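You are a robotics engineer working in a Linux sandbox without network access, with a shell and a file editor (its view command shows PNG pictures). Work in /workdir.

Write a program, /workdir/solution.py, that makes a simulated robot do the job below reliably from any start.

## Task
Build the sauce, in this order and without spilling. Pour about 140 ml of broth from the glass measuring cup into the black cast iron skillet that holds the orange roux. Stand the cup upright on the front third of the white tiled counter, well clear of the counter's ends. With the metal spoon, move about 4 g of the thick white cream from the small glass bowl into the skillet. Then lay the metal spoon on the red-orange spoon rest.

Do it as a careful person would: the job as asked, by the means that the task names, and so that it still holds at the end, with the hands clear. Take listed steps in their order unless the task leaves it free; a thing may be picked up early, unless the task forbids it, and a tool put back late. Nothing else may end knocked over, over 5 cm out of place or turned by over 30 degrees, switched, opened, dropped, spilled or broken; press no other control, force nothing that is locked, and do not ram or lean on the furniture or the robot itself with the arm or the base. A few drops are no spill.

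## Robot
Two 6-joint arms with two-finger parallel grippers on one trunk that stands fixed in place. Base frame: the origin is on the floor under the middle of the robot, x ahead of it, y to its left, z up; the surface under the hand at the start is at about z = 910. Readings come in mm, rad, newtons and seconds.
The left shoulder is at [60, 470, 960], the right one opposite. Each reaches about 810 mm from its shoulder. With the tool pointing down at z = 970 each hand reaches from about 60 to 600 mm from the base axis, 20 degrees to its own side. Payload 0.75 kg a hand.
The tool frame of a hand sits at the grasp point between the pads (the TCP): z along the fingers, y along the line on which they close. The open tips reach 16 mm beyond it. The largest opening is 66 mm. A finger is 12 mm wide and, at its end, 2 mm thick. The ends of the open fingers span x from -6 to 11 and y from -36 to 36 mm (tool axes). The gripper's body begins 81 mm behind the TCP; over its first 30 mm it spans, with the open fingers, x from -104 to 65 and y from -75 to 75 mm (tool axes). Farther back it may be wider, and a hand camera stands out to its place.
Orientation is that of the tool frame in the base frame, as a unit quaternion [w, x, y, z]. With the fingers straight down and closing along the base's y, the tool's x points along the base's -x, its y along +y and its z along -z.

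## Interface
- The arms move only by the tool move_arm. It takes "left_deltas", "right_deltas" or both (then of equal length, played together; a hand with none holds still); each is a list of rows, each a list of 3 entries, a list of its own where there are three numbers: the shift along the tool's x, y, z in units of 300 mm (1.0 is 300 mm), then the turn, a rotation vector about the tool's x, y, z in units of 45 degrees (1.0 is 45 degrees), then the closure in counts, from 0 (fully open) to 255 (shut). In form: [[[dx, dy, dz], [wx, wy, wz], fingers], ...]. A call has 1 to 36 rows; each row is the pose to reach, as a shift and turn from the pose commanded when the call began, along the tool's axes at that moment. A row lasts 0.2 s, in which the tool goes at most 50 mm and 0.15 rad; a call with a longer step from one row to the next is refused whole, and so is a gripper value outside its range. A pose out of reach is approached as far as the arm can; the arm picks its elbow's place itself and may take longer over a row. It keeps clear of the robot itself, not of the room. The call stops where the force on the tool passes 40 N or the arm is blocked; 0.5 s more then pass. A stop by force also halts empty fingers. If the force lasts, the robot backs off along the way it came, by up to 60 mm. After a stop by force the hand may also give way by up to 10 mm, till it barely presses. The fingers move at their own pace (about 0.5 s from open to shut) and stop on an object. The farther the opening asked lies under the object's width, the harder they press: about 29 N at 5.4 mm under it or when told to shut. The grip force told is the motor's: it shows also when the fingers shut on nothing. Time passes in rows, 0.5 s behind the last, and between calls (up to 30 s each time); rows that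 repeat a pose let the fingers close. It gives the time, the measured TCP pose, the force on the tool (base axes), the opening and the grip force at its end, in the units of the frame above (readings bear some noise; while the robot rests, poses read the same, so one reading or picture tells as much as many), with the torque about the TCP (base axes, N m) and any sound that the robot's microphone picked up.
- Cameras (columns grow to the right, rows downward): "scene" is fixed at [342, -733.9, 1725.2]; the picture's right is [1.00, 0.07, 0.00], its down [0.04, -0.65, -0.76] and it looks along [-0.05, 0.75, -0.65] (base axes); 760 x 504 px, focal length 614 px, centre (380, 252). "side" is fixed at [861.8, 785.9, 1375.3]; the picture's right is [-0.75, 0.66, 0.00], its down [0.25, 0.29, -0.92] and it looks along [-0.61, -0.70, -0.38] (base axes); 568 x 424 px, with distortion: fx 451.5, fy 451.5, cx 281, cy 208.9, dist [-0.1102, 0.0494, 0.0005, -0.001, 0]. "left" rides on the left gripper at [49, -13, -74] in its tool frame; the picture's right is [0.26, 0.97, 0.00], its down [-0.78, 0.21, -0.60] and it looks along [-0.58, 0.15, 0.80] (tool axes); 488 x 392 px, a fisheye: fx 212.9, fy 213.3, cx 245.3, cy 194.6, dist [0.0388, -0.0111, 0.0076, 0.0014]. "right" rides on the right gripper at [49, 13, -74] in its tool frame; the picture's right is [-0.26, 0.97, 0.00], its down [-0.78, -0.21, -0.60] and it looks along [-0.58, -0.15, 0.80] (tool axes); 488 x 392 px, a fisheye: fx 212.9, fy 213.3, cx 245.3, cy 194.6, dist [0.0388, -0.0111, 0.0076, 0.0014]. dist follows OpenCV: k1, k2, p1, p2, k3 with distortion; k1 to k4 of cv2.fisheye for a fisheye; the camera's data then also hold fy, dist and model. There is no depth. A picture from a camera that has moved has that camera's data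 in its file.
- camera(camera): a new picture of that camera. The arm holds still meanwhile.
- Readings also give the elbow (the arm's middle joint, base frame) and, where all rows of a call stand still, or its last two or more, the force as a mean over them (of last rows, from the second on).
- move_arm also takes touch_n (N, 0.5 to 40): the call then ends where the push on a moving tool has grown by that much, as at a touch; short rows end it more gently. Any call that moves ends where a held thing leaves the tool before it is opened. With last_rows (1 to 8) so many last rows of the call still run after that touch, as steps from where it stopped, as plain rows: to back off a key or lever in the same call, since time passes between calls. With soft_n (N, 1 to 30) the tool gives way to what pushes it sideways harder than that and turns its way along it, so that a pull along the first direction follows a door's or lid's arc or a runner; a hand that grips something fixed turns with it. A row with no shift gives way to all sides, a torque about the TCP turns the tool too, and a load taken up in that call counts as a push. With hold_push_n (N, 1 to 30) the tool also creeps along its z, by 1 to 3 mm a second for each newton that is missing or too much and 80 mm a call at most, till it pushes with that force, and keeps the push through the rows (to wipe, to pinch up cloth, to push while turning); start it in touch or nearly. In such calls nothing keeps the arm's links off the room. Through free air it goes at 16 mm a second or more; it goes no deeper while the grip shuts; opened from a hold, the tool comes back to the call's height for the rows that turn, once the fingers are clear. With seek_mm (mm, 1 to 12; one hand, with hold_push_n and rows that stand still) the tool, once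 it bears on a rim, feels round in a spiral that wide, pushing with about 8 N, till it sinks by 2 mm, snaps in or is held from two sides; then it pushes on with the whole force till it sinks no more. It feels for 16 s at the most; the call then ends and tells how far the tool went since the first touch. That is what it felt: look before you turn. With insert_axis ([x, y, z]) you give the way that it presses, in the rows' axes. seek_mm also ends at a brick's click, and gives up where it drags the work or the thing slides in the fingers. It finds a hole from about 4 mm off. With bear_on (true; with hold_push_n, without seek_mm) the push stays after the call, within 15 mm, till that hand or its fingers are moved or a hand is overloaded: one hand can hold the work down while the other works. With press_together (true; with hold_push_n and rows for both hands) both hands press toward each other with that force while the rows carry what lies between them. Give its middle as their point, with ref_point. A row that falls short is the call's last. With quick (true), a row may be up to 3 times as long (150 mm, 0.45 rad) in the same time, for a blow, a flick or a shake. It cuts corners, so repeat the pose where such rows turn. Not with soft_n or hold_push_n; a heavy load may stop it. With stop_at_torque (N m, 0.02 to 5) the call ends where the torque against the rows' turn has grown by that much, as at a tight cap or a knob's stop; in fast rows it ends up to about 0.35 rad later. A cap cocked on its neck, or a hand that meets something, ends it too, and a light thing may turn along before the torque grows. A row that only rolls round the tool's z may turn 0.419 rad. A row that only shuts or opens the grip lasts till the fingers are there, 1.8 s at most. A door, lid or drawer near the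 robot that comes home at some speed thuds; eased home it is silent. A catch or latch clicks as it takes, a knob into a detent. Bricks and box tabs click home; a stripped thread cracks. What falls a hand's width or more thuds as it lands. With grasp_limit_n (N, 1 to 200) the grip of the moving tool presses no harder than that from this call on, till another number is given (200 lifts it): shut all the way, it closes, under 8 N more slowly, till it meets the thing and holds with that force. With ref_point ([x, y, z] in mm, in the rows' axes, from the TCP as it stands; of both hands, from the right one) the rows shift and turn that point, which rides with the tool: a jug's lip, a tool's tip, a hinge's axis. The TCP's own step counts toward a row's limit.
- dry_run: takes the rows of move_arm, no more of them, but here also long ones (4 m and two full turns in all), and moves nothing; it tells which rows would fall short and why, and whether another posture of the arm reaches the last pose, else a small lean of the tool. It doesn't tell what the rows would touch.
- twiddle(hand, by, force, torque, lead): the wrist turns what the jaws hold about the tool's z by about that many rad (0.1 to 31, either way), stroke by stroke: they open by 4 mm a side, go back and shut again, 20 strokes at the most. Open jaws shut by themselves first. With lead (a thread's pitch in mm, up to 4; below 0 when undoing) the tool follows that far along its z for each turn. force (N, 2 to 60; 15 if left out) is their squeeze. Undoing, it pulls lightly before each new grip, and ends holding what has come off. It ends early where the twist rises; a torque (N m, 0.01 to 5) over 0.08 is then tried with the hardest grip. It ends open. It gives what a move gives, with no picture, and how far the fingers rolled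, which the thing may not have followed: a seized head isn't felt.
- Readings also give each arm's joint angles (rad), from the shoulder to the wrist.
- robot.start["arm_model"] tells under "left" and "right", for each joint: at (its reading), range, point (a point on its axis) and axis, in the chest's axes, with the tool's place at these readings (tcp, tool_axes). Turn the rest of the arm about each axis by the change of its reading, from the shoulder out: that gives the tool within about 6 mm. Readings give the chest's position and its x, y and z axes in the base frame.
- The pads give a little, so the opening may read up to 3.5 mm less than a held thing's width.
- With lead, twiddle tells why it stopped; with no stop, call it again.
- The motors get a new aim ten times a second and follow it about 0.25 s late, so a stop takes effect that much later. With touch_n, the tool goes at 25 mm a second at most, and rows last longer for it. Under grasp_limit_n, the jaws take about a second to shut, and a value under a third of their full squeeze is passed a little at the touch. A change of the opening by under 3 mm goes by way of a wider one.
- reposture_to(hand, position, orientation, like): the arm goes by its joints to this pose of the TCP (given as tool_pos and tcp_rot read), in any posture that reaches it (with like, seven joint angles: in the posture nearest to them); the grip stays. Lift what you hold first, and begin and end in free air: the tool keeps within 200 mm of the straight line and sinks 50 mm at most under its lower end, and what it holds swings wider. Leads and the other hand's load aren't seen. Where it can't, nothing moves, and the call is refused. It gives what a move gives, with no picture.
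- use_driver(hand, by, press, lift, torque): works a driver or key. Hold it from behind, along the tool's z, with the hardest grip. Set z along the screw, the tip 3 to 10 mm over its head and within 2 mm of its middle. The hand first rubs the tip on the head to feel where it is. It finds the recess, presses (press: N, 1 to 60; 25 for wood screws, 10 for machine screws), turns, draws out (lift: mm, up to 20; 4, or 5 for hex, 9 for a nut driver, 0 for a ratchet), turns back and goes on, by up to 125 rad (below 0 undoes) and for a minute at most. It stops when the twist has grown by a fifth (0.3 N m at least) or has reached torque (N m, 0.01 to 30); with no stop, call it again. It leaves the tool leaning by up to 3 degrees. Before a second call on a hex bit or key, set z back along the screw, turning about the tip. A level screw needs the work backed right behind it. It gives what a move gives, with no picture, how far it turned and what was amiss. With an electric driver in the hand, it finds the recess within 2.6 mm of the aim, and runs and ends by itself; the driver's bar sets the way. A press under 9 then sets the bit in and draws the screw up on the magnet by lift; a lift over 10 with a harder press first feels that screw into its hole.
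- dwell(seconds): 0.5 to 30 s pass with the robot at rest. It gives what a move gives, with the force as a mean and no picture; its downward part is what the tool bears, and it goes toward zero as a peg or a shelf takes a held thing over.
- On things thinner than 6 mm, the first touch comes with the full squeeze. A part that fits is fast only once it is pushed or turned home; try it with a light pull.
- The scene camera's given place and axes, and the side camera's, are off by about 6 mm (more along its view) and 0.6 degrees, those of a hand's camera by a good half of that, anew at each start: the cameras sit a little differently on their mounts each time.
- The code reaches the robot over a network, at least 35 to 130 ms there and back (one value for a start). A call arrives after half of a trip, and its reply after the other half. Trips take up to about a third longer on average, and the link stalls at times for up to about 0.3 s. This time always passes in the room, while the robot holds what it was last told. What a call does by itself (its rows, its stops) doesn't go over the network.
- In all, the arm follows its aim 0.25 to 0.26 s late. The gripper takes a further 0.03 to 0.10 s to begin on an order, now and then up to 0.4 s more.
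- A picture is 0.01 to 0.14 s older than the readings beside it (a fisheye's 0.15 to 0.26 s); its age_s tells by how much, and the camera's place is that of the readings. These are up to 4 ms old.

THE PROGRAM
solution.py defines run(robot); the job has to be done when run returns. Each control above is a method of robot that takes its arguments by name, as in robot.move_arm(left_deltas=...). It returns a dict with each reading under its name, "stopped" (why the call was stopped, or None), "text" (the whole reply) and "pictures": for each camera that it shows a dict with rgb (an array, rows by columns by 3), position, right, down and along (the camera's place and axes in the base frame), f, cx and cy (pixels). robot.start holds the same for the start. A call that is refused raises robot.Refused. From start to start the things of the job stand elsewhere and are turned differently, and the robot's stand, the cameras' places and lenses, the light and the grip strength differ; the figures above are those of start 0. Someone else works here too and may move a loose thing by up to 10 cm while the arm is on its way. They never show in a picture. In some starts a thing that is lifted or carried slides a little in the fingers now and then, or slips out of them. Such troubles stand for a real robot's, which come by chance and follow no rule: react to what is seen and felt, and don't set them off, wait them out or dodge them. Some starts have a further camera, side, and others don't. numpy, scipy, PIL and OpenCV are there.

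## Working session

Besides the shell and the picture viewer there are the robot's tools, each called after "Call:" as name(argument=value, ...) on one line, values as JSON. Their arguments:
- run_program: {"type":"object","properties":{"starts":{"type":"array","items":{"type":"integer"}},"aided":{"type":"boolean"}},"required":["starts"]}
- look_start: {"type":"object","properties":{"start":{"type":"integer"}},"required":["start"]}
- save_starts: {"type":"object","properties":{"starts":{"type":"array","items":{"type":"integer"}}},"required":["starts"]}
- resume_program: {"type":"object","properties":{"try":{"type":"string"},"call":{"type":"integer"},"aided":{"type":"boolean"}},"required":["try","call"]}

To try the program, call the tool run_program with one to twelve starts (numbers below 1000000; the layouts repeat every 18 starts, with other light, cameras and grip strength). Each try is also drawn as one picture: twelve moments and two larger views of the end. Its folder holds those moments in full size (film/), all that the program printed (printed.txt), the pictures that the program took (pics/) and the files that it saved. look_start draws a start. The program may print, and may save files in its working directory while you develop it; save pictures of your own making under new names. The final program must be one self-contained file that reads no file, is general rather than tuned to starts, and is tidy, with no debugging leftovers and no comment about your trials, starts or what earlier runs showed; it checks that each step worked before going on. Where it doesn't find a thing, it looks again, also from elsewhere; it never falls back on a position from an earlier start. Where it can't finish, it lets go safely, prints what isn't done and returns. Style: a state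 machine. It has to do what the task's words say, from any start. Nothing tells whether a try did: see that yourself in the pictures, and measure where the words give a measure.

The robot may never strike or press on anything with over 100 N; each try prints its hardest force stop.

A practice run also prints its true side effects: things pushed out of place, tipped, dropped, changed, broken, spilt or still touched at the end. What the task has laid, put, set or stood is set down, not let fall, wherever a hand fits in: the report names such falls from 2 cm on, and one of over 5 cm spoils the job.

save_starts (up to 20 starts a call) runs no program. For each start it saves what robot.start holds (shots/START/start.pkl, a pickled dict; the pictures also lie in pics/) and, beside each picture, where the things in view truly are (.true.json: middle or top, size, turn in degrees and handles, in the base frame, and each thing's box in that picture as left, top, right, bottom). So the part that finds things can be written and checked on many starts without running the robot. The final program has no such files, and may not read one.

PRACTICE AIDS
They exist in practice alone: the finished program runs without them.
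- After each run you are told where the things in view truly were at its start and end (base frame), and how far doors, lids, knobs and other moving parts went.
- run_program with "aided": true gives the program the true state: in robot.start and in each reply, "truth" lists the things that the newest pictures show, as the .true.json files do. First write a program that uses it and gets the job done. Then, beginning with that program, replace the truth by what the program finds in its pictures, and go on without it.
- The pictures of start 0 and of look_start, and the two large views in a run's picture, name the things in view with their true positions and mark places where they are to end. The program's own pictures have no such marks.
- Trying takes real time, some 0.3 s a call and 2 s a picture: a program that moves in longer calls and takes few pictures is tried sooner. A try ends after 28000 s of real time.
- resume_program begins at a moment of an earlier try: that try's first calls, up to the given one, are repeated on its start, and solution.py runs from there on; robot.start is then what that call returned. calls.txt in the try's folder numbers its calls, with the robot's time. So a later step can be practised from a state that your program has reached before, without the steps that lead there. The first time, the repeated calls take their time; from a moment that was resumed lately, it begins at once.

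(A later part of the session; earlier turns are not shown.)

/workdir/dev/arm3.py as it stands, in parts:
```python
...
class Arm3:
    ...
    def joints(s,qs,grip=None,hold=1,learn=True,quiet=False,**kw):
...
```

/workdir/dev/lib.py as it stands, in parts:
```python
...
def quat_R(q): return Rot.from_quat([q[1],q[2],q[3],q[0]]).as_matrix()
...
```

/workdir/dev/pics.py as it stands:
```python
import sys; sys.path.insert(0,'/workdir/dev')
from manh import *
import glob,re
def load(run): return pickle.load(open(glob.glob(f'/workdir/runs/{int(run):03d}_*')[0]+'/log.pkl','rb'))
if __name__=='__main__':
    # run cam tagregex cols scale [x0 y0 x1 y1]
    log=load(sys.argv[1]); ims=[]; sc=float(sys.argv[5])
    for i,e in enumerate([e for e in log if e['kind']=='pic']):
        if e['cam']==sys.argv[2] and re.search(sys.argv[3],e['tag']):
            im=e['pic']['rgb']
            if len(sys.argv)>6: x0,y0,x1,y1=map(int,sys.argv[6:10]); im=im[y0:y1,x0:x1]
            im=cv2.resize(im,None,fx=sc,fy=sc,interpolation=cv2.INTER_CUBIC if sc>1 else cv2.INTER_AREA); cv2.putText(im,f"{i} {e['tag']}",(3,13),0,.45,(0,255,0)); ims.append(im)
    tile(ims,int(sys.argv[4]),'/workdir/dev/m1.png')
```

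View /workdir/dev/m2.png

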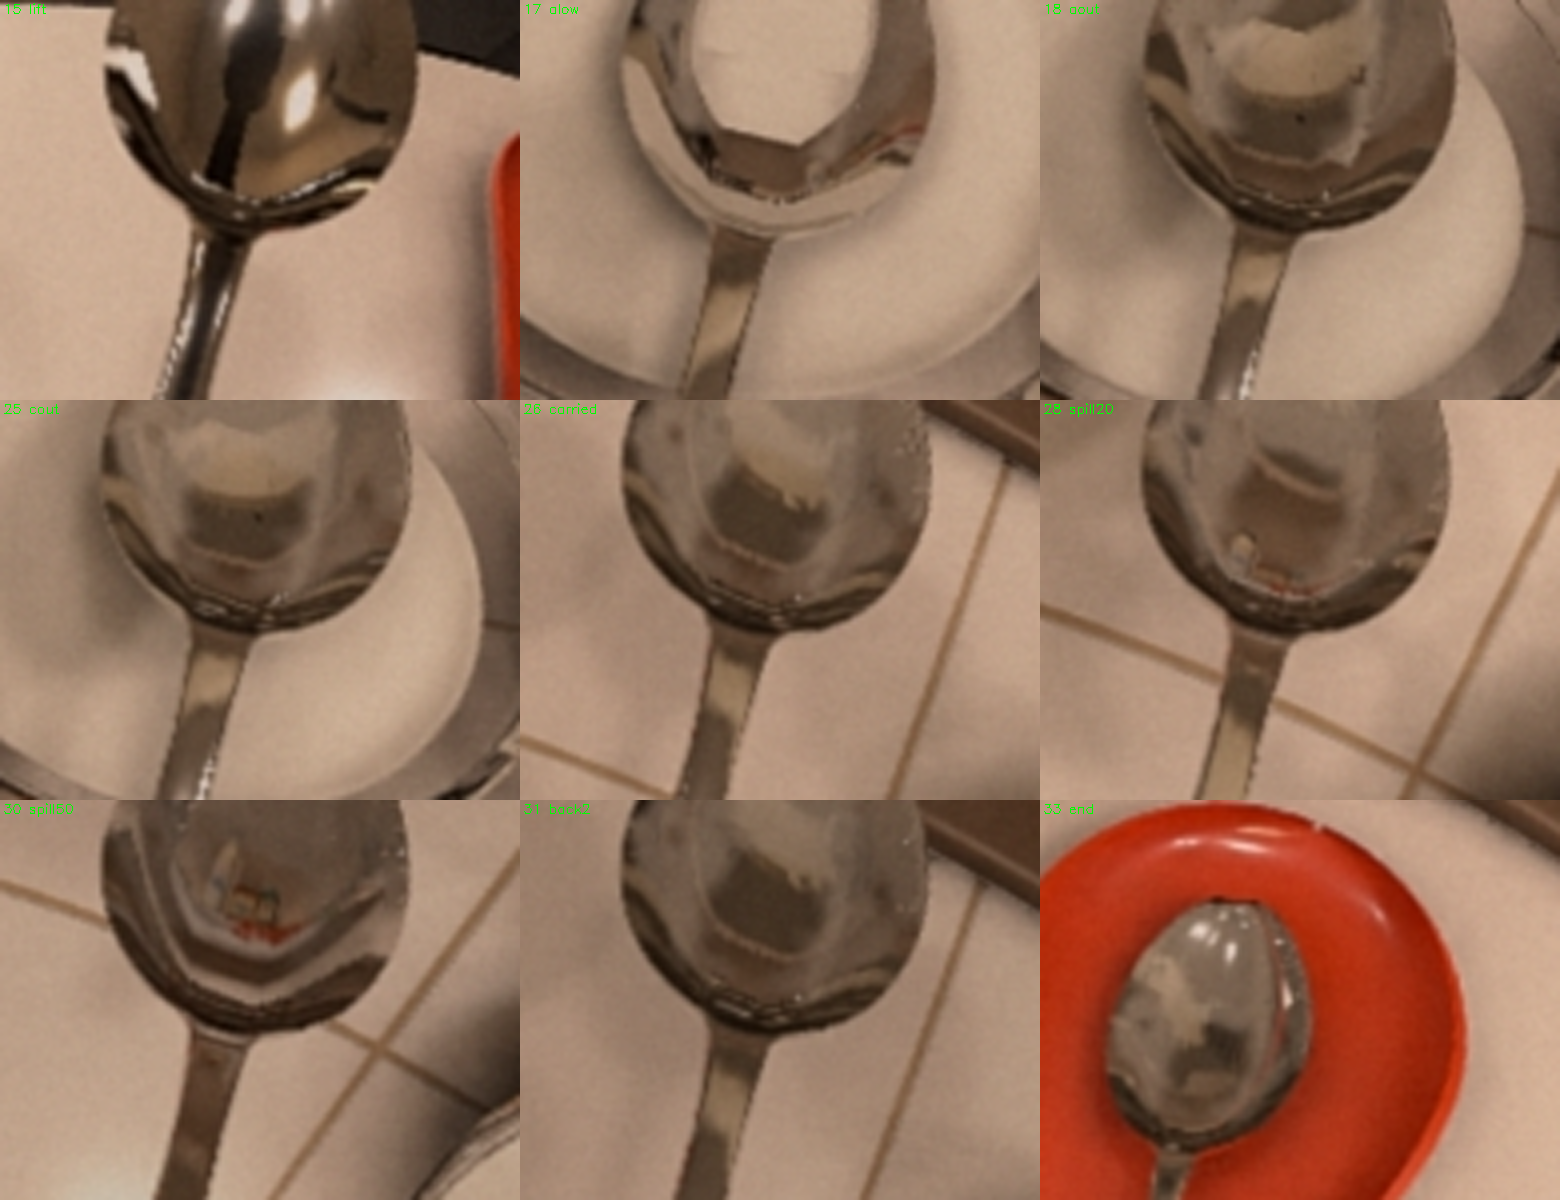

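View /workdir/dev/m1.png

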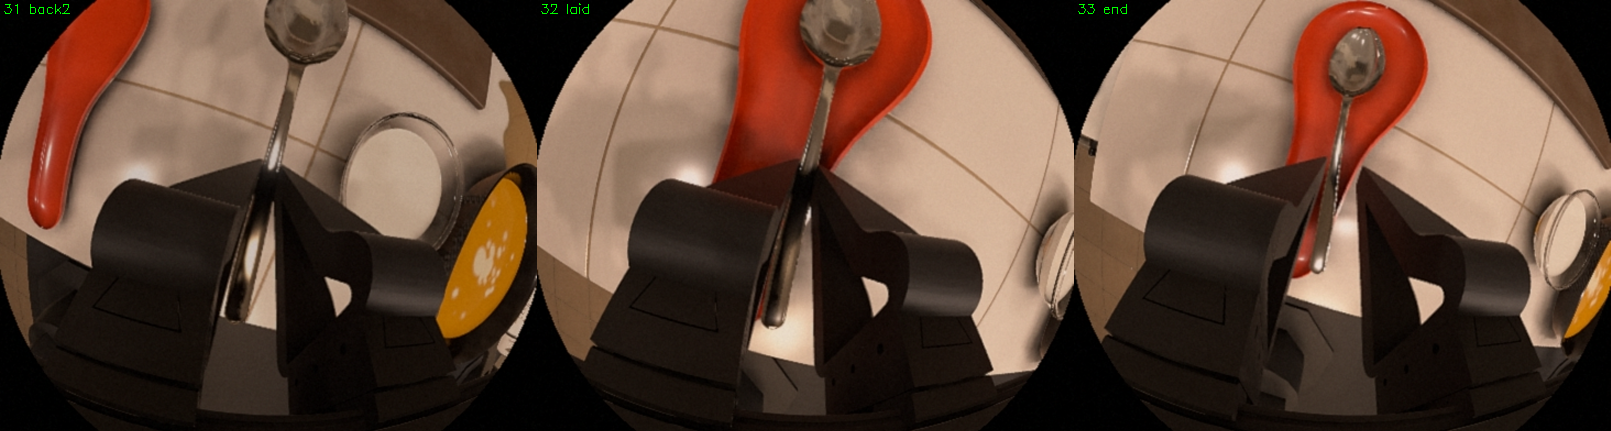

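```bash
cd /workdir; cat > dev/t9.py <<'E'
from pics import *
def trace(run,side,name):
    log=load(run); print('run',run,name)
    K=Kin(START,side)
    for e in log:
        if e['kind']!='move' or e['side']!=side or not e['r'].get('truth'): continue
        t=[t for t in e['r']['truth'] if t['name']==name]
        r=e['r']
        if not t or r[side+'_gripper_force']<3: continue
        t=t[0]; q=K.ik(np.array(r[side+'_tool_pos']),quat_R(r[side+'_tcp_rot']),joints(r,side))[0]; p,R=K.fk(q+np.radians(X7[side][:6]))
        if name=='spoon':
            c=np.array(t['centre']); h=np.array(t['handles'][0]); print(f"t={r['time']:5.1f} centre in tool {np.round(R.T@(c-p),1)} handle {np.round(R.T@(h-p),1)} tilt {t['tilt']} w {r[side+'_width']}"); continue
        a=np.radians(t['yaw']+180); F=rv([0,0,a])@rv([0,np.radians(t['tilt']),0]); o=np.array(t['centre'])-F@[-8,0,49]
        tip=F.T@(p+R@[0,0,16]-o); z=F.T@R[:,2]
        print(f"t={r['time']:5.1f} tip in cup {np.round(tip,1)} pitch {np.degrees(np.arctan2(-z[2],z[0])):.1f} tilt {t['tilt']} z {t['foot_top_z'][0]} tcpz {p[2]:.0f} w {r['right_width']} g {r['right_gripper_force']} {[l for l in r['text'].split(chr(10)) if not l.startswith(('time','left','right','chest'))]}")
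if __name__=='__main__':
    trace(5,'right','measuring cup'); trace(8,'left','spoon'); trace(9,'left','spoon')
E
python3 dev/t9.py
```

```text
run 5 measuring cup
t= 14.6 tip in cup [-39.9  -1.9  31.7] pitch 59.9 tilt 0 z 910.0 tcpz 956 w 3.8 g 32.4 []
t= 17.6 tip in cup [-40.2  -2.1  32.2] pitch 58.8 tilt 4 z 914.0 tcpz 968 w 3.5 g 31.9 []
t= 20.2 tip in cup [-40.1  -2.   32.5] pitch 58.5 tilt 4 z 939.0 tcpz 992 w 3.5 g 31.5 []
t= 40.1 tip in cup [-39.6  -1.2  31.8] pitch 58.6 tilt 1 z 909.0 tcpz 957 w 3.5 g 31.8 []
t= 56.9 tip in cup [-39.6  -1.1  37.2] pitch 45.3 tilt 0 z 910.0 tcpz 959 w 4.6 g 32.2 []
t= 59.9 tip in cup [-39.7  -1.6  37.7] pitch 44.9 tilt 3 z 914.0 tcpz 969 w 4.6 g 32.0 []
t= 62.6 tip in cup [-42.6  -1.9  58.4] pitch 38.9 tilt 9 z 910.0 tcpz 995 w 5.4 g 32.3 []
t= 82.5 tip in cup [-43.7  -1.6  55. ] pitch 40.1 tilt 2 z 908.0 tcpz 977 w 5.4 g 32.1 []
t= 97.2 tip in cup [-40.1  -2.3  34.5] pitch 51.7 tilt 0 z 910.0 tcpz 957 w 4.1 g 31.9 []
t=100.2 tip in cup [-40.1  -2.6  34.6] pitch 51.9 tilt 3 z 914.0 tcpz 966 w 4.1 g 32.1 []
t=102.9 tip in cup [-40.2  -1.3  34.9] pitch 51.8 tilt 3 z 938.0 tcpz 991 w 4.1 g 31.8 []
t=122.6 tip in cup [-39.4  -1.5  34.7] pitch 51.9 tilt 0 z 910.0 tcpz 957 w 4.1 g 32.2 []
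t=137.4 tip in cup [-43.7  -2.1  32.9] pitch 67.8 tilt 0 z 910.0 tcpz 958 w 8.4 g 32.2 []
t=140.4 tip in cup [-40.6  -1.4  38. ] pitch 61.8 tilt 8 z 907.0 tcpz 973 w 3.0 g 32.1 []
t=143.1 tip in cup [-41.8  -2.4  37.8] pitch 61.9 tilt 9 z 923.0 tcpz 991 w 3.0 g 32.2 []
t=162.8 tip in cup [-42.8  -1.8  35.9] pitch 66.5 tilt 1 z 909.0 tcpz 962 w 3.0 g 32.2 []
run 8 spoon
t= 13.1 centre in tool [ 2.4 -0.4 11.2] handle [-22.1  -1.2  -0.1] tilt 12 w 5.1
t= 15.4 centre in tool [ 1.5 -1.2 11. ] handle [-22.   -1.1  -0.1] tilt 12 w 5.1
t= 19.5 centre in tool [-5.4  0.4 10.5] handle [-28.9   1.2  -0.6] tilt 33 w 5.1
t= 22.1 centre in tool [-5.1  0.7 10.5] handle [-28.9   0.8  -0.5] tilt 33 w 5.1
t= 23.1 centre in tool [-5.9  0.4  9.5] handle [-29.4   1.2  -0.5] tilt 33 w 5.1
t= 27.6 centre in tool [-5.5  0.4  7.3] handle [-29.3   1.1  -2.6] tilt 13 w 5.1
t= 29.2 centre in tool [-5.2  1.2  7.1] handle [-30.    1.1  -3.4] tilt 13 w 5.1
t= 33.2 centre in tool [-5.1  3.   8.9] handle [-29.1   3.4  -2.2] tilt 14 w 5.1
t= 35.9 centre in tool [-4.9  2.7  7.7] handle [-28.3   3.9  -3.3] tilt 34 w 5.1
t= 38.7 centre in tool [-3.8  3.4  6.2] handle [-28.1   4.1  -4.8] tilt 55 w 5.1
t= 41.4 centre in tool [-3.7  2.9  5.6] handle [-27.8   3.8  -5.7] tilt 74 w 5.1
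t= 43.8 centre in tool [-3.6  2.6  4.4] handle [-27.3   2.9  -6.2] tilt 89 w 5.1
t= 46.4 centre in tool [-3.3  1.2  3.5] handle [-26.7   2.5  -7.2] tilt 104 w 5.1
t= 55.5 centre in tool [-3.9 -0.2  2.3] handle [-28.    3.6  -7.7] tilt 90 w 1.4
t= 58.2 centre in tool [-3.9 -2.4  1.1] handle [-28.1   1.5  -8.3] tilt 89 w 1.4
t= 59.9 centre in tool [-4.2 -2.2  3.8] handle [-28.1   1.   -6.2] tilt 94 w 1.4
t= 60.9 centre in tool [-3.5 -2.7  4. ] handle [-28.2   1.5  -5.7] tilt 94 w 1.4
t= 63.5 centre in tool [-4.  -2.7  4.3] handle [-27.7   1.2  -5.7] tilt 94 w 1.4
t= 68.0 centre in tool [-4.  -2.3  1.8] handle [-27.9   1.5  -8.2] tilt 89 w 1.4
t= 69.7 centre in tool [-3.9 -3.2  1.6] handle [-27.8   0.7  -8.4] tilt 89 w 1.4
t= 72.5 centre in tool [-3.4 -2.2  1.6] handle [-27.3   1.7  -8.4] tilt 89 w 1.4
t= 80.3 centre in tool [-2.5 -2.7 -0.4] handle [-26.4   0.9 -10.7] tilt 176 w 1.4
t= 81.3 centre in tool [-2.5 -2.8 -0.4] handle [-26.4   0.8 -10.6] tilt 176 w 1.4
t= 86.8 centre in tool [-3.3 -3.1  2.2] handle [-28.1   1.   -8.3] tilt 89 w 1.4
t= 88.5 centre in tool [-3.1 -4.7  1.6] handle [-27.1  -1.3  -8.4] tilt 89 w 1.4
t= 89.5 centre in tool [-3.7 -5.2  1.6] handle [-27.7  -1.6  -8.5] tilt 89 w 1.4
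t= 90.5 centre in tool [-3.1 -4.6  1.8] handle [-27.8  -2.1  -8.7] tilt 89 w 1.4
t= 93.8 centre in tool [-2.6 -5.3  0.9] handle [-26.7  -0.8  -9.3] tilt 93 w 1.4
t= 94.8 centre in tool [-2.7 -5.4  0.6] handle [-26.8  -0.8  -9.6] tilt 93 w 1.4
run 9 spoon
t= 70.9 centre in tool [20.8 -1.1 20.4] handle [-3.8 -1.2  9.9] tilt 0 w 7.6
t= 73.3 centre in tool [20.7 -1.1 19.9] handle [-2.9 -1.2  9.7] tilt 1 w 7.6
t= 77.2 centre in tool [13.4  1.3 18.8] handle [-10.3   1.1   8.7] tilt 30 w 7.6
t= 78.2 centre in tool [13.1  1.7 18.9] handle [-10.7   1.6   7.8] tilt 30 w 7.6
t= 79.2 centre in tool [13.7  1.3 19.3] handle [-10.2   1.2   8.3] tilt 30 w 7.6
t= 80.2 centre in tool [13.7  2.2 19. ] handle [-10.    2.    8.9] tilt 30 w 7.6
t= 82.4 centre in tool [12.9  2.1 18.8] handle [-10.9   1.2   8.4] tilt 24 w 7.6
t= 86.3 centre in tool [12.9  1.7 18.2] handle [-11.1   1.4   6.5] tilt 13 w 7.6
t= 90.7 centre in tool [12.9  1.3 16.3] handle [-10.8   1.    5.6] tilt 3 w 7.6
t= 95.3 centre in tool [13.8  1.6 20.1] handle [-9.9  1.3  9.5] tilt 45 w 7.6
t= 98.0 centre in tool [12.6  1.7 18.7] handle [-11.1   1.8   7.4] tilt 25 w 7.6
t=100.1 centre in tool [13.7  1.7 16.6] handle [-10.8   1.7   5.2] tilt 3 w 7.6
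t=104.8 centre in tool [13.8  1.4 21. ] handle [-10.    2.2   9.3] tilt 46 w 7.6
t=107.5 centre in tool [13.   2.2 19.4] handle [-10.6   2.3   8.1] tilt 25 w 7.6
t=111.4 centre in tool [13.2  1.1 18.1] handle [-10.7   1.6   7.6] tilt 13 w 7.6
t=113.1 centre in tool [12.7  1.6 17.2] handle [-10.6   1.4   5.5] tilt 3 w 7.6
t=114.8 centre in tool [12.5  1.4 16.9] handle [-11.1   1.3   6. ] tilt 3 w 7.6
t=118.4 centre in tool [13.4 -0.5 16.9] handle [-10.6  -0.4   5.9] tilt 3 w 7.6
t=121.5 centre in tool [13.4 -0.4 17.7] handle [-10.8   0.    6.8] tilt 11 w 7.6
t=124.4 centre in tool [12.4 -0.5 19.1] handle [-11.    0.3   8. ] tilt 21 w 7.6
t=127.5 centre in tool [13.1 -0.  20.2] handle [-10.4   0.1   9.1] tilt 36 w 7.6
t=130.6 centre in tool [13.9 -0.5 21.5] handle [-9.8  0.1  9.3] tilt 51 w 7.6
t=133.9 centre in tool [12.9  0.3 17.7] handle [-10.9  -0.2   6.7] tilt 2 w 7.6
t=135.6 centre in tool [13.2 -0.9 17.4] handle [-10.4  -0.4   5.3] tilt 2 w 7.6
t=138.2 centre in tool [13.1 -0.8 18.5] handle [-9.8 -0.4  5.1] tilt 4 w 7.6
```

```bash
cd /workdir; ls; ls dev runs; cat dev/lib.py; cat dev/arm3.py
```

```text
dev
pics
runs
shots
solution.py
start0
dev:
__pycache__
arm3.py
crop.py
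cup.png
fake.py
lib.py
list.py
m1.png
m2.png
manh.py
mont.py
pics.py
rect.py
scenes0.png
scenes1.png
scenes2.png
t1.py
t10.py
t2.py
t3.py
t4.py
t5.py
t6.py
t7.py
t8.py
t9.py

runs:
002_start0
003_start7
004_start7
005_start7
006_start7
007_start7
008_start7
009_start7
import numpy as np, pickle, os, json, cv2
from scipy.spatial.transform import Rotation as Rot
def quat_R(q): return Rot.from_quat([q[1],q[2],q[3],q[0]]).as_matrix()
def R_quat(R):
    q=Rot.from_matrix(R).as_quat(); return [float(q[3]),float(q[0]),float(q[1]),float(q[2])]
def rv(v): return Rot.from_rotvec(np.asarray(v,float)).as_matrix()
def logR(R): return Rot.from_matrix(R).as_rotvec()
def toolR(yaw,pitch=90,roll=0):
    y,p=np.radians([yaw,pitch])
    z=np.array([np.cos(y)*np.cos(p),np.sin(y)*np.cos(p),-np.sin(p)]); yy=np.array([-np.sin(y),np.cos(y),0])
    return np.column_stack([np.cross(yy,z),yy,z])@rv([0,0,np.radians(roll)])
class Cam:
    def __init__(s,p):
        s.rgb=p.get('rgb'); s.pos=np.array(p['position'],float)
        R=np.column_stack([p['right'],p['down'],p['along']]).astype(float)
        u,_,v=np.linalg.svd(R); s.R=u@v
        s.f=np.array([p['f'],p.get('fy',p['f'])]); s.c=np.array([p['cx'],p['cy']]); s.model=p.get('model'); s.d=np.array(p.get('dist',[0]*5),float)
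    def proj_c(s,X):
        X=np.asarray(X,float)
        if s.model=='fisheye':
            r=np.hypot(X[...,0],X[...,1])+1e-9; t=np.arctan2(r,X[...,2]); t2=t*t; k=s.d
            td=t*(1+t2*(k[0]+t2*(k[1]+t2*(k[2]+t2*k[3]))))
            return X[...,:2]*(td/r)[...,None]*s.f+s.c
        x=X[...,0]/X[...,2]; y=X[...,1]/X[...,2]; r2=x*x+y*y; k=s.d
        g=1+r2*(k[0]+r2*(k[1]+r2*k[4]))
        return np.stack([x*g+2*k[2]*x*y+k[3]*(r2+2*x*x),y*g+k[2]*(r2+2*y*y)+2*k[3]*x*y],-1)*s.f+s.c
    def proj(s,P): return s.proj_c((np.asarray(P,float)-s.pos)@s.R)
    def ray_c(s,uv):
        m=(np.asarray(uv,float)-s.c)/s.f; k=s.d
        if s.model=='fisheye':
            td=np.linalg.norm(m,axis=-1)+1e-9; t=td.copy()
            for _ in range(8):
                t2=t*t; t=td/(1+t2*(k[0]+t2*(k[1]+t2*(k[2]+t2*k[3]))))
            return np.concatenate([m*(np.sin(t)/td)[...,None],np.cos(t)[...,None]],-1)
        x=m.copy()
        for _ in range(8):
            r2=(x*x).sum(-1,keepdims=True); x=m/(1+r2*(k[0]+r2*(k[1]+r2*k[4])))
        d=np.concatenate([x,np.ones(x.shape[:-1]+(1,))],-1); return d/np.linalg.norm(d,axis=-1,keepdims=True)
    def ray(s,uv): return s.ray_c(uv)@s.R.T
    def on_z(s,uv,z):
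        d=s.ray(uv); return s.pos+d*((z-s.pos[2])/d[...,2])[...,None]
class Arm:
    def __init__(s,robot,side,log):
        s.robot=robot; s.side=side; s.log=log; s.r=robot.start; s.grip=0; s.sync()
    def sync(s): s.p,s.R=s.pose()
    def pose(s): return np.array(s.r[s.side+'_tool_pos']),quat_R(s.r[s.side+'_tcp_rot'])
    def path(s,poses,grip=None,**kw):
        if grip is not None: s.grip=grip
        for i in range(0,len(poses),36):
            ch=poses[i:i+36]
            rows=[[(s.R.T@(p-s.p)/300).tolist(),(logR(s.R.T@R)/(np.pi/4)).tolist(),s.grip] for p,R in ch]
            s.r=s.robot.move_arm(**{s.side+'_deltas':rows},**kw)
            s.p,s.R=ch[-1]
            p,R=s.pose()
            print(f"t={s.r['time']} {s.side} cmd {np.round(s.p,1)} err {np.round(p-s.p,1)} rot {np.round(np.degrees(logR(R@s.R.T)),1)} F {s.r[s.side+'_force']} T {s.r[s.side+'_wrist_torque']} w {s.r[s.side+'_width']} g {s.r[s.side+'_gripper_force']} q {s.r[s.side+'_joint angles']} {s.r['stopped'] or ''}")
            extra=[l for l in s.r['text'].split('\n') if not l.startswith(('time','left_','right_','chest','left joints','right joints'))]
            if extra: print('   ',extra)
            s.log.append(dict(kind='move',side=s.side,cmd=(s.p.copy(),s.R.copy()),r={k:v for k,v in s.r.items() if k!='pictures'}))
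            if s.r['stopped']: s.sync(); return False
        return True
    def go(s,p=None,R=None,grip=None,step=35,turn=0.12,hold=1,**kw):
        p=s.p if p is None else np.array(p,float); R=s.R if R is None else R
        w=logR(s.R.T@R); n=int(max(1,np.ceil(np.linalg.norm(p-s.p)/step),np.ceil(np.linalg.norm(w)/turn)))
        return s.path([(s.p+(p-s.p)*k/n,s.R@rv(w*k/n)) for k in range(1,n+1)]+[(p,R)]*hold,grip,**kw)
    def snap(s,cam=None,tag=''):
        cam=cam or s.side
        r=s.robot.camera(camera=cam)
        s.log.append(dict(kind='pic',side=s.side,cam=cam,tag=tag,pic=r['pictures'][cam],truth=r.get('truth'),cmd=(s.p.copy(),s.R.copy()),r={k:v for k,v in s.r.items() if k!='pictures'}))
        return r
def thing(r,name): return next(t for t in r['truth'] if t['name']==name)
def show(t): 
    for x in t:
        if x['name'] in('measuring cup','spoon','prep bowl','spoon rest'): print('     ',x)
JI=[0,1,3,4,5,6]
class Kin:
    def __init__(s,start,side):
        m=start['arm_model'][side]; C=np.array(start['chest axes']).T; c=np.array(start['chest position'])
        s.at=np.array(m['at'])[JI]; s.rng=np.array(m['range'])[JI]
        s.pt=np.array(m['point'])[JI]@C.T+c; ax=np.array(m['axis'])[JI]@C.T; s.ax=ax/np.linalg.norm(ax,axis=1,keepdims=True)
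        s.p0=C@m['tcp']+c; u,_,v=np.linalg.svd(C@np.array(m['tool_axes']).T); s.R0=u@v
    def fk(s,q,jac=False):
        R=np.eye(3); t=np.zeros(3); A=[]; P=[]
        Ms=Rot.from_rotvec(s.ax*(np.asarray(q)-s.at)[:,None]).as_matrix()
        for i in range(6):
            A.append(R@s.ax[i]); P.append(R@s.pt[i]+t)
            t=t+R@(s.pt[i]-Ms[i]@s.pt[i]); R=R@Ms[i]
        p=R@s.p0+t
        if jac:
            A=np.array(A); P=np.array(P); return p,R@s.R0,np.vstack([np.cross(A,p-P).T,A.T]),P
        return p,R@s.R0
    def ik(s,p,R,q):
        q=np.array(q,float)
        for _ in range(40):
            a,B,J,_=s.fk(q,True); e=np.r_[(p-a)/300,logR(R@B.T)]
            if np.abs(e).max()<2e-4: break
            J=J.copy(); J[:3]/=300; d=J.T@np.linalg.solve(J@J.T+1e-4*np.eye(6),e)
            q=np.clip(q+d*min(1,0.4/np.abs(d).max()),s.rng[:,0],s.rng[:,1])
        return q,np.abs(e).max()
def joints(r,side): return np.array(r[side+'_joint angles'])[JI]
np.set_printoptions(suppress=True,linewidth=200)
FRIC=np.array([.004,.011,.009,.007,.006,.007])
class Arm2:
    """Moves in true coordinates, given joint offsets."""
    def __init__(s,robot,side,log,delta=None):
        s.robot=robot; s.side=side; s.log=log; s.r=robot.start; s.grip=0
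        s.K=Kin(START,side) if 'arm_model' not in robot.start else Kin(robot.start,side)
        s.delta=np.zeros(6) if delta is None else np.radians(delta[:6]); s.sync()
    def q(s):
        return s.K.ik(np.array(s.r[s.side+'_tool_pos']),quat_R(s.r[s.side+'_tcp_rot']),joints(s.r,s.side))[0]
    def sync(s): s.qc=s.q(); s.bias=np.zeros(6); s.p,s.R=s.pose()
    def pose(s): return s.K.fk(s.q()+s.delta)
    def send(s,qs,grip=None,quiet=False,**kw):
        if grip is not None: s.grip=grip
        for i in range(0,len(qs),36):
            ch=qs[i:i+36]; p0,R0=s.K.fk(s.qc); rows=[]
            for q in ch:
                p,R=s.K.fk(q); rows.append([(R0.T@(p-p0)/300).tolist(),(logR(R0.T@R)/(np.pi/4)).tolist(),int(s.grip)])
            s.r=s.robot.move_arm(**{s.side+'_deltas':rows},**kw); s.qc=ch[-1]
            p,R=s.pose()
            if not quiet: print(f"t={s.r['time']} {s.side[0]} aim {np.round(s.p,1)} err {np.round(p-s.p,1)} rot {np.round(np.degrees(logR(R@s.R.T)),1)} lag {np.round((s.q()-s.qc)*1000).astype(int)} F {s.r[s.side+'_force']} T {s.r[s.side+'_wrist_torque']} w {s.r[s.side+'_width']} g {s.r[s.side+'_gripper_force']} q {np.round(s.q(),2)} {s.r['stopped'] or ''}")
            extra=[l for l in s.r['text'].split('\n') if not l.startswith(('time','left_','right_','chest','left joints','right joints'))]
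            if extra: print('   ',extra)
            s.log.append(dict(kind='move',side=s.side,qc=s.qc.copy(),aim=(s.p.copy(),s.R.copy()),r={k:v for k,v in s.r.items() if k!='pictures'}))
            if s.r['stopped'] or 'out of reach' in s.r['text']: s.sync(); return False
        return True
    def path(s,poses,grip=None,hold=1,**kw):
        q=s.qc-s.bias+s.delta; qs=[]
        for p,R in poses:
            q,err=s.K.ik(p,R,q)
            if err>1e-3: print('IK fail',p,np.round(q,2),err)
            qs.append(q-s.delta+s.bias)
        s.p,s.R=poses[-1]
        return s.send(qs+[qs[-1]]*hold,grip,**kw)
    def go(s,p=None,R=None,grip=None,step=35,turn=0.12,about=None,**kw):
        p=s.p if p is None else np.array(p,float); R=s.R if R is None else R
        o=np.zeros(3) if about is None else np.asarray(about,float)
        w=logR(s.R.T@R); n=int(max(1,np.ceil((np.linalg.norm(p-s.p)+np.linalg.norm(o)*np.linalg.norm(w)*.3)/step),np.ceil(np.linalg.norm(w)/turn)))
        a=s.p+s.R@o; b=p+R@o; out=[]
        for k in range(1,n+1):
            Rk=s.R@rv(w*k/n); out.append((a+(b-a)*k/n-Rk@o,Rk))
        return s.path(out,grip,**kw)
    def settle(s,tol=1.2,n=4,**kw):
        for _ in range(n):
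            p,R=s.pose()
            if np.linalg.norm(p-s.p)<tol and np.linalg.norm(logR(R@s.R.T))<0.012: break
            qt=s.K.ik(s.p,s.R,s.q()+s.delta)[0]-s.delta
            s.bias=s.bias+np.clip(qt-s.q(),-.04,.04)*0.9
            if not s.send([qt+s.bias]*2,**kw): return False
        return True
    def close(s,grip,n=4,**kw): return s.send([s.qc]*n,grip,**kw)
    def snap(s,cam=None,tag=''):
        cam=cam or s.side
        r=s.robot.camera(camera=cam)
        s.log.append(dict(kind='pic',side=s.side,cam=cam,tag=tag,pic=r['pictures'][cam],truth=r.get('truth'),delta=s.delta.copy(),pose=s.pose(),r={k:v for k,v in s.r.items() if k!='pictures'}))
        return r
START=pickle.load(open('/workdir/shots/7/start.pkl','rb'))
X7={'left':[-0.14,-0.08,-0.08,0.31,-0.97,3.09,-0.18,-0.08,-0.03],'right':[0.86,-0.07,-0.07,-3.15,0.55,-2.72,-0.11,-0.43,-0.03]}
def brief(r,name):
    t=[t for t in r['truth'] if t['name']==name]
    return {k:t[0].get(k) for k in('centre','yaw','tilt','foot_top_z','handles')} if t else None
from lib import *
import time
BAND=np.array([.005,.011,.008,.005,.005,.006])
class Arm3:
    def __init__(s,robot,side,log,delta=None):
        s.robot=robot; s.side=side; s.log=log; s.r=robot.start; s.grip=0
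        s.K=Kin(robot.start if 'arm_model' in robot.start else START,side)
        s.delta=np.zeros(6) if delta is None else np.radians(delta[:6])
        s.lag=np.column_stack([np.zeros(6),BAND]); s.cov=np.array([np.diag([.006**2,.002**2])]*6); s.dirn=np.zeros(6)
        s.sync()
    def read(s): return s.K.ik(np.array(s.r[s.side+'_tool_pos']),quat_R(s.r[s.side+'_tcp_rot']),joints(s.r,s.side))[0]
    def sync(s): s.qc=s.read(); s.q=s.qc+s.delta; s.p,s.R=s.K.fk(s.q); s.aim=s.q.copy()
    def pose(s): return s.K.fk(s.q)
    def joints(s,qs,grip=None,hold=1,learn=True,quiet=False,**kw):
        if grip is not None: s.grip=grip
        last=s.q.copy(); cmds=[]
        for q in qs:
            moved=np.abs(q-last)>.0015; s.dirn=np.where(moved,np.sign(q-last),s.dirn); last=np.where(moved,q,last)
            cmds.append(q-s.delta-s.lag[:,0]+s.dirn*s.lag[:,1]*.85)
        q0=s.q.copy(); s.aim=qs[-1]; s.p,s.R=s.K.fk(s.aim)
        ok=s.send(cmds+[cmds[-1]]*hold,**kw)
        if ok and learn:
            for j in range(6):
                s.cov[j,0,0]+=(.002+.01*min(.5,np.abs(s.q-q0)[1:].max()))**2
                h=np.array([1,-s.dirn[j]]); k=s.cov[j]@h/(h@s.cov[j]@h+.002**2)
                s.lag[j]+=k*(s.q[j]-s.delta[j]-s.qc[j]-h@s.lag[j]); s.cov[j]-=np.outer(k,h@s.cov[j])
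        if not quiet: s.show()
        return ok
    def show(s):
        p,R=s.pose(); m=lambda v:np.round(v*1000).astype(int)
        print(f"t={s.r['time']} w{s.wall:.0f} {s.side[0]} aim {np.round(s.p,1)} err {np.round(p-s.p,1)} rot {np.round(np.degrees(logR(R@s.R.T)),1)} dir {s.dirn.astype(int)} lag {m(s.q-s.delta-s.qc)} sag {m(s.lag[:,0])} b {m(s.lag[:,1])} F {s.r[s.side+'_force']} w {s.r[s.side+'_width']} q {np.round(s.q,2)} {s.r['stopped'] or ''}")
    def send(s,qs,**kw):
        s.wall=0
        for i in range(0,len(qs),36):
            ch=qs[i:i+36]; p0,R0=s.K.fk(s.qc); rows=[]
            for q in ch:
                p,R=s.K.fk(q); rows.append([(R0.T@(p-p0)/300).tolist(),(logR(R0.T@R)/(np.pi/4)).tolist(),int(s.grip)])
            t=time.time(); s.r=s.robot.move_arm(**{s.side+'_deltas':rows},**kw); s.wall+=time.time()-t; s.qc=ch[-1]; s.q=s.read()+s.delta
            extra=[l for l in s.r['text'].split('\n') if not l.startswith(('time','left_','right_','chest','left joints','right joints'))]
            if extra: print('   ',extra)
            s.log.append(dict(kind='move',side=s.side,qc=s.qc.copy(),rows=np.array(ch),q=s.q-s.delta,dirn=s.dirn.copy(),wall=time.time()-t,r={k:v for k,v in s.r.items() if k!='pictures'}))
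            if s.r['stopped'] or 'out of reach' in s.r['text']: s.sync(); return False
        return True
    def ease(s,n):
        t=np.arange(1,n+1)/n; return t*t*(3-2*t)
    def path(s,poses,**kw):
        q=s.aim; qs=[]
        for p,R in poses:
            q,err=s.K.ik(p,R,q)
            if err>1e-3: print('IK fail',p,np.round(q,2),err)
            qs.append(q)
        return s.joints(qs,**kw)
    def go(s,p=None,R=None,step=35,turn=0.11,about=None,**kw):
        p=s.p if p is None else np.array(p,float); R=s.R if R is None else R
        o=np.zeros(3) if about is None else np.asarray(about,float)
        w=logR(s.R.T@R); a=s.p+s.R@o; b=p+R@o
        n=int(np.ceil(1.5*max(1,(np.linalg.norm(b-a)+np.linalg.norm(o)*np.linalg.norm(w))/step,np.linalg.norm(w)/turn)))
        return s.path([(a+(b-a)*t-s.R@rv(w*t)@o,s.R@rv(w*t)) for t in s.ease(n)],**kw)
    def solve(s,p,R):
        best=None
        for q6 in(s.aim[5],-2,0,2):
            q,e=s.K.ik(p,R,[np.sign(s.K.ax[0,2])*np.arctan2(p[1]-s.K.pt[0,1],p[0]-s.K.pt[0,0]),0,1.5,0,1.3,q6])
            if best is None or e<best[1]-1e-3: best=q,e
        if best[1]>1e-3: print('solve fail',p,np.round(best[0],2))
        return best[0]
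    def swing(s,p,R,**kw):
        q=s.solve(np.array(p,float),R); ps=[s.K.fk(s.aim+(q-s.aim)*t) for t in np.linspace(0,1,21)]
        m=max(max(np.linalg.norm(a[0]-b[0])/100,np.linalg.norm(logR(a[1].T@b[1]))/.35) for a,b in zip(ps,ps[1:]))*20
        return s.joints([s.aim+(q-s.aim)*t for t in s.ease(int(np.ceil(1.5*m+1)))],quick=True,**kw)
    def settle(s,tol=1.5,n=3,**kw):
        for _ in range(n):
            p,R=s.pose()
            if np.linalg.norm(p-s.p)<tol and np.linalg.norm(logR(R@s.R.T))<0.012: break
            if not s.joints([s.aim],**kw): return False
        return True
    def close(s,grip,n=4,**kw): s.grip=grip; s.send([s.qc]*n,**kw); s.show()
    def snap(s,cam=None,tag=''):
        cam=cam or s.side; t=time.time()
        r=s.robot.camera(camera=cam)
        s.log.append(dict(kind='pic',side=s.side,cam=cam,tag=tag,pic=r['pictures'][cam],truth=r.get('truth'),delta=s.delta.copy(),pose=s.pose(),wall=time.time()-t,r={k:v for k,v in s.r.items() if k!='pictures'}))
        print('  snap',cam,tag,round(time.time()-t,1),brief(r,'spoon') if r.get('truth') else '')
        return r
def heading(a): return np.array([np.cos(np.radians(a)),np.sin(np.radians(a)),0])
def frame(yaw,down=0,roll=0): return rv([0,0,np.radians(yaw)])@rv([0,np.radians(down),0])@rv([np.radians(roll),0,0])
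```

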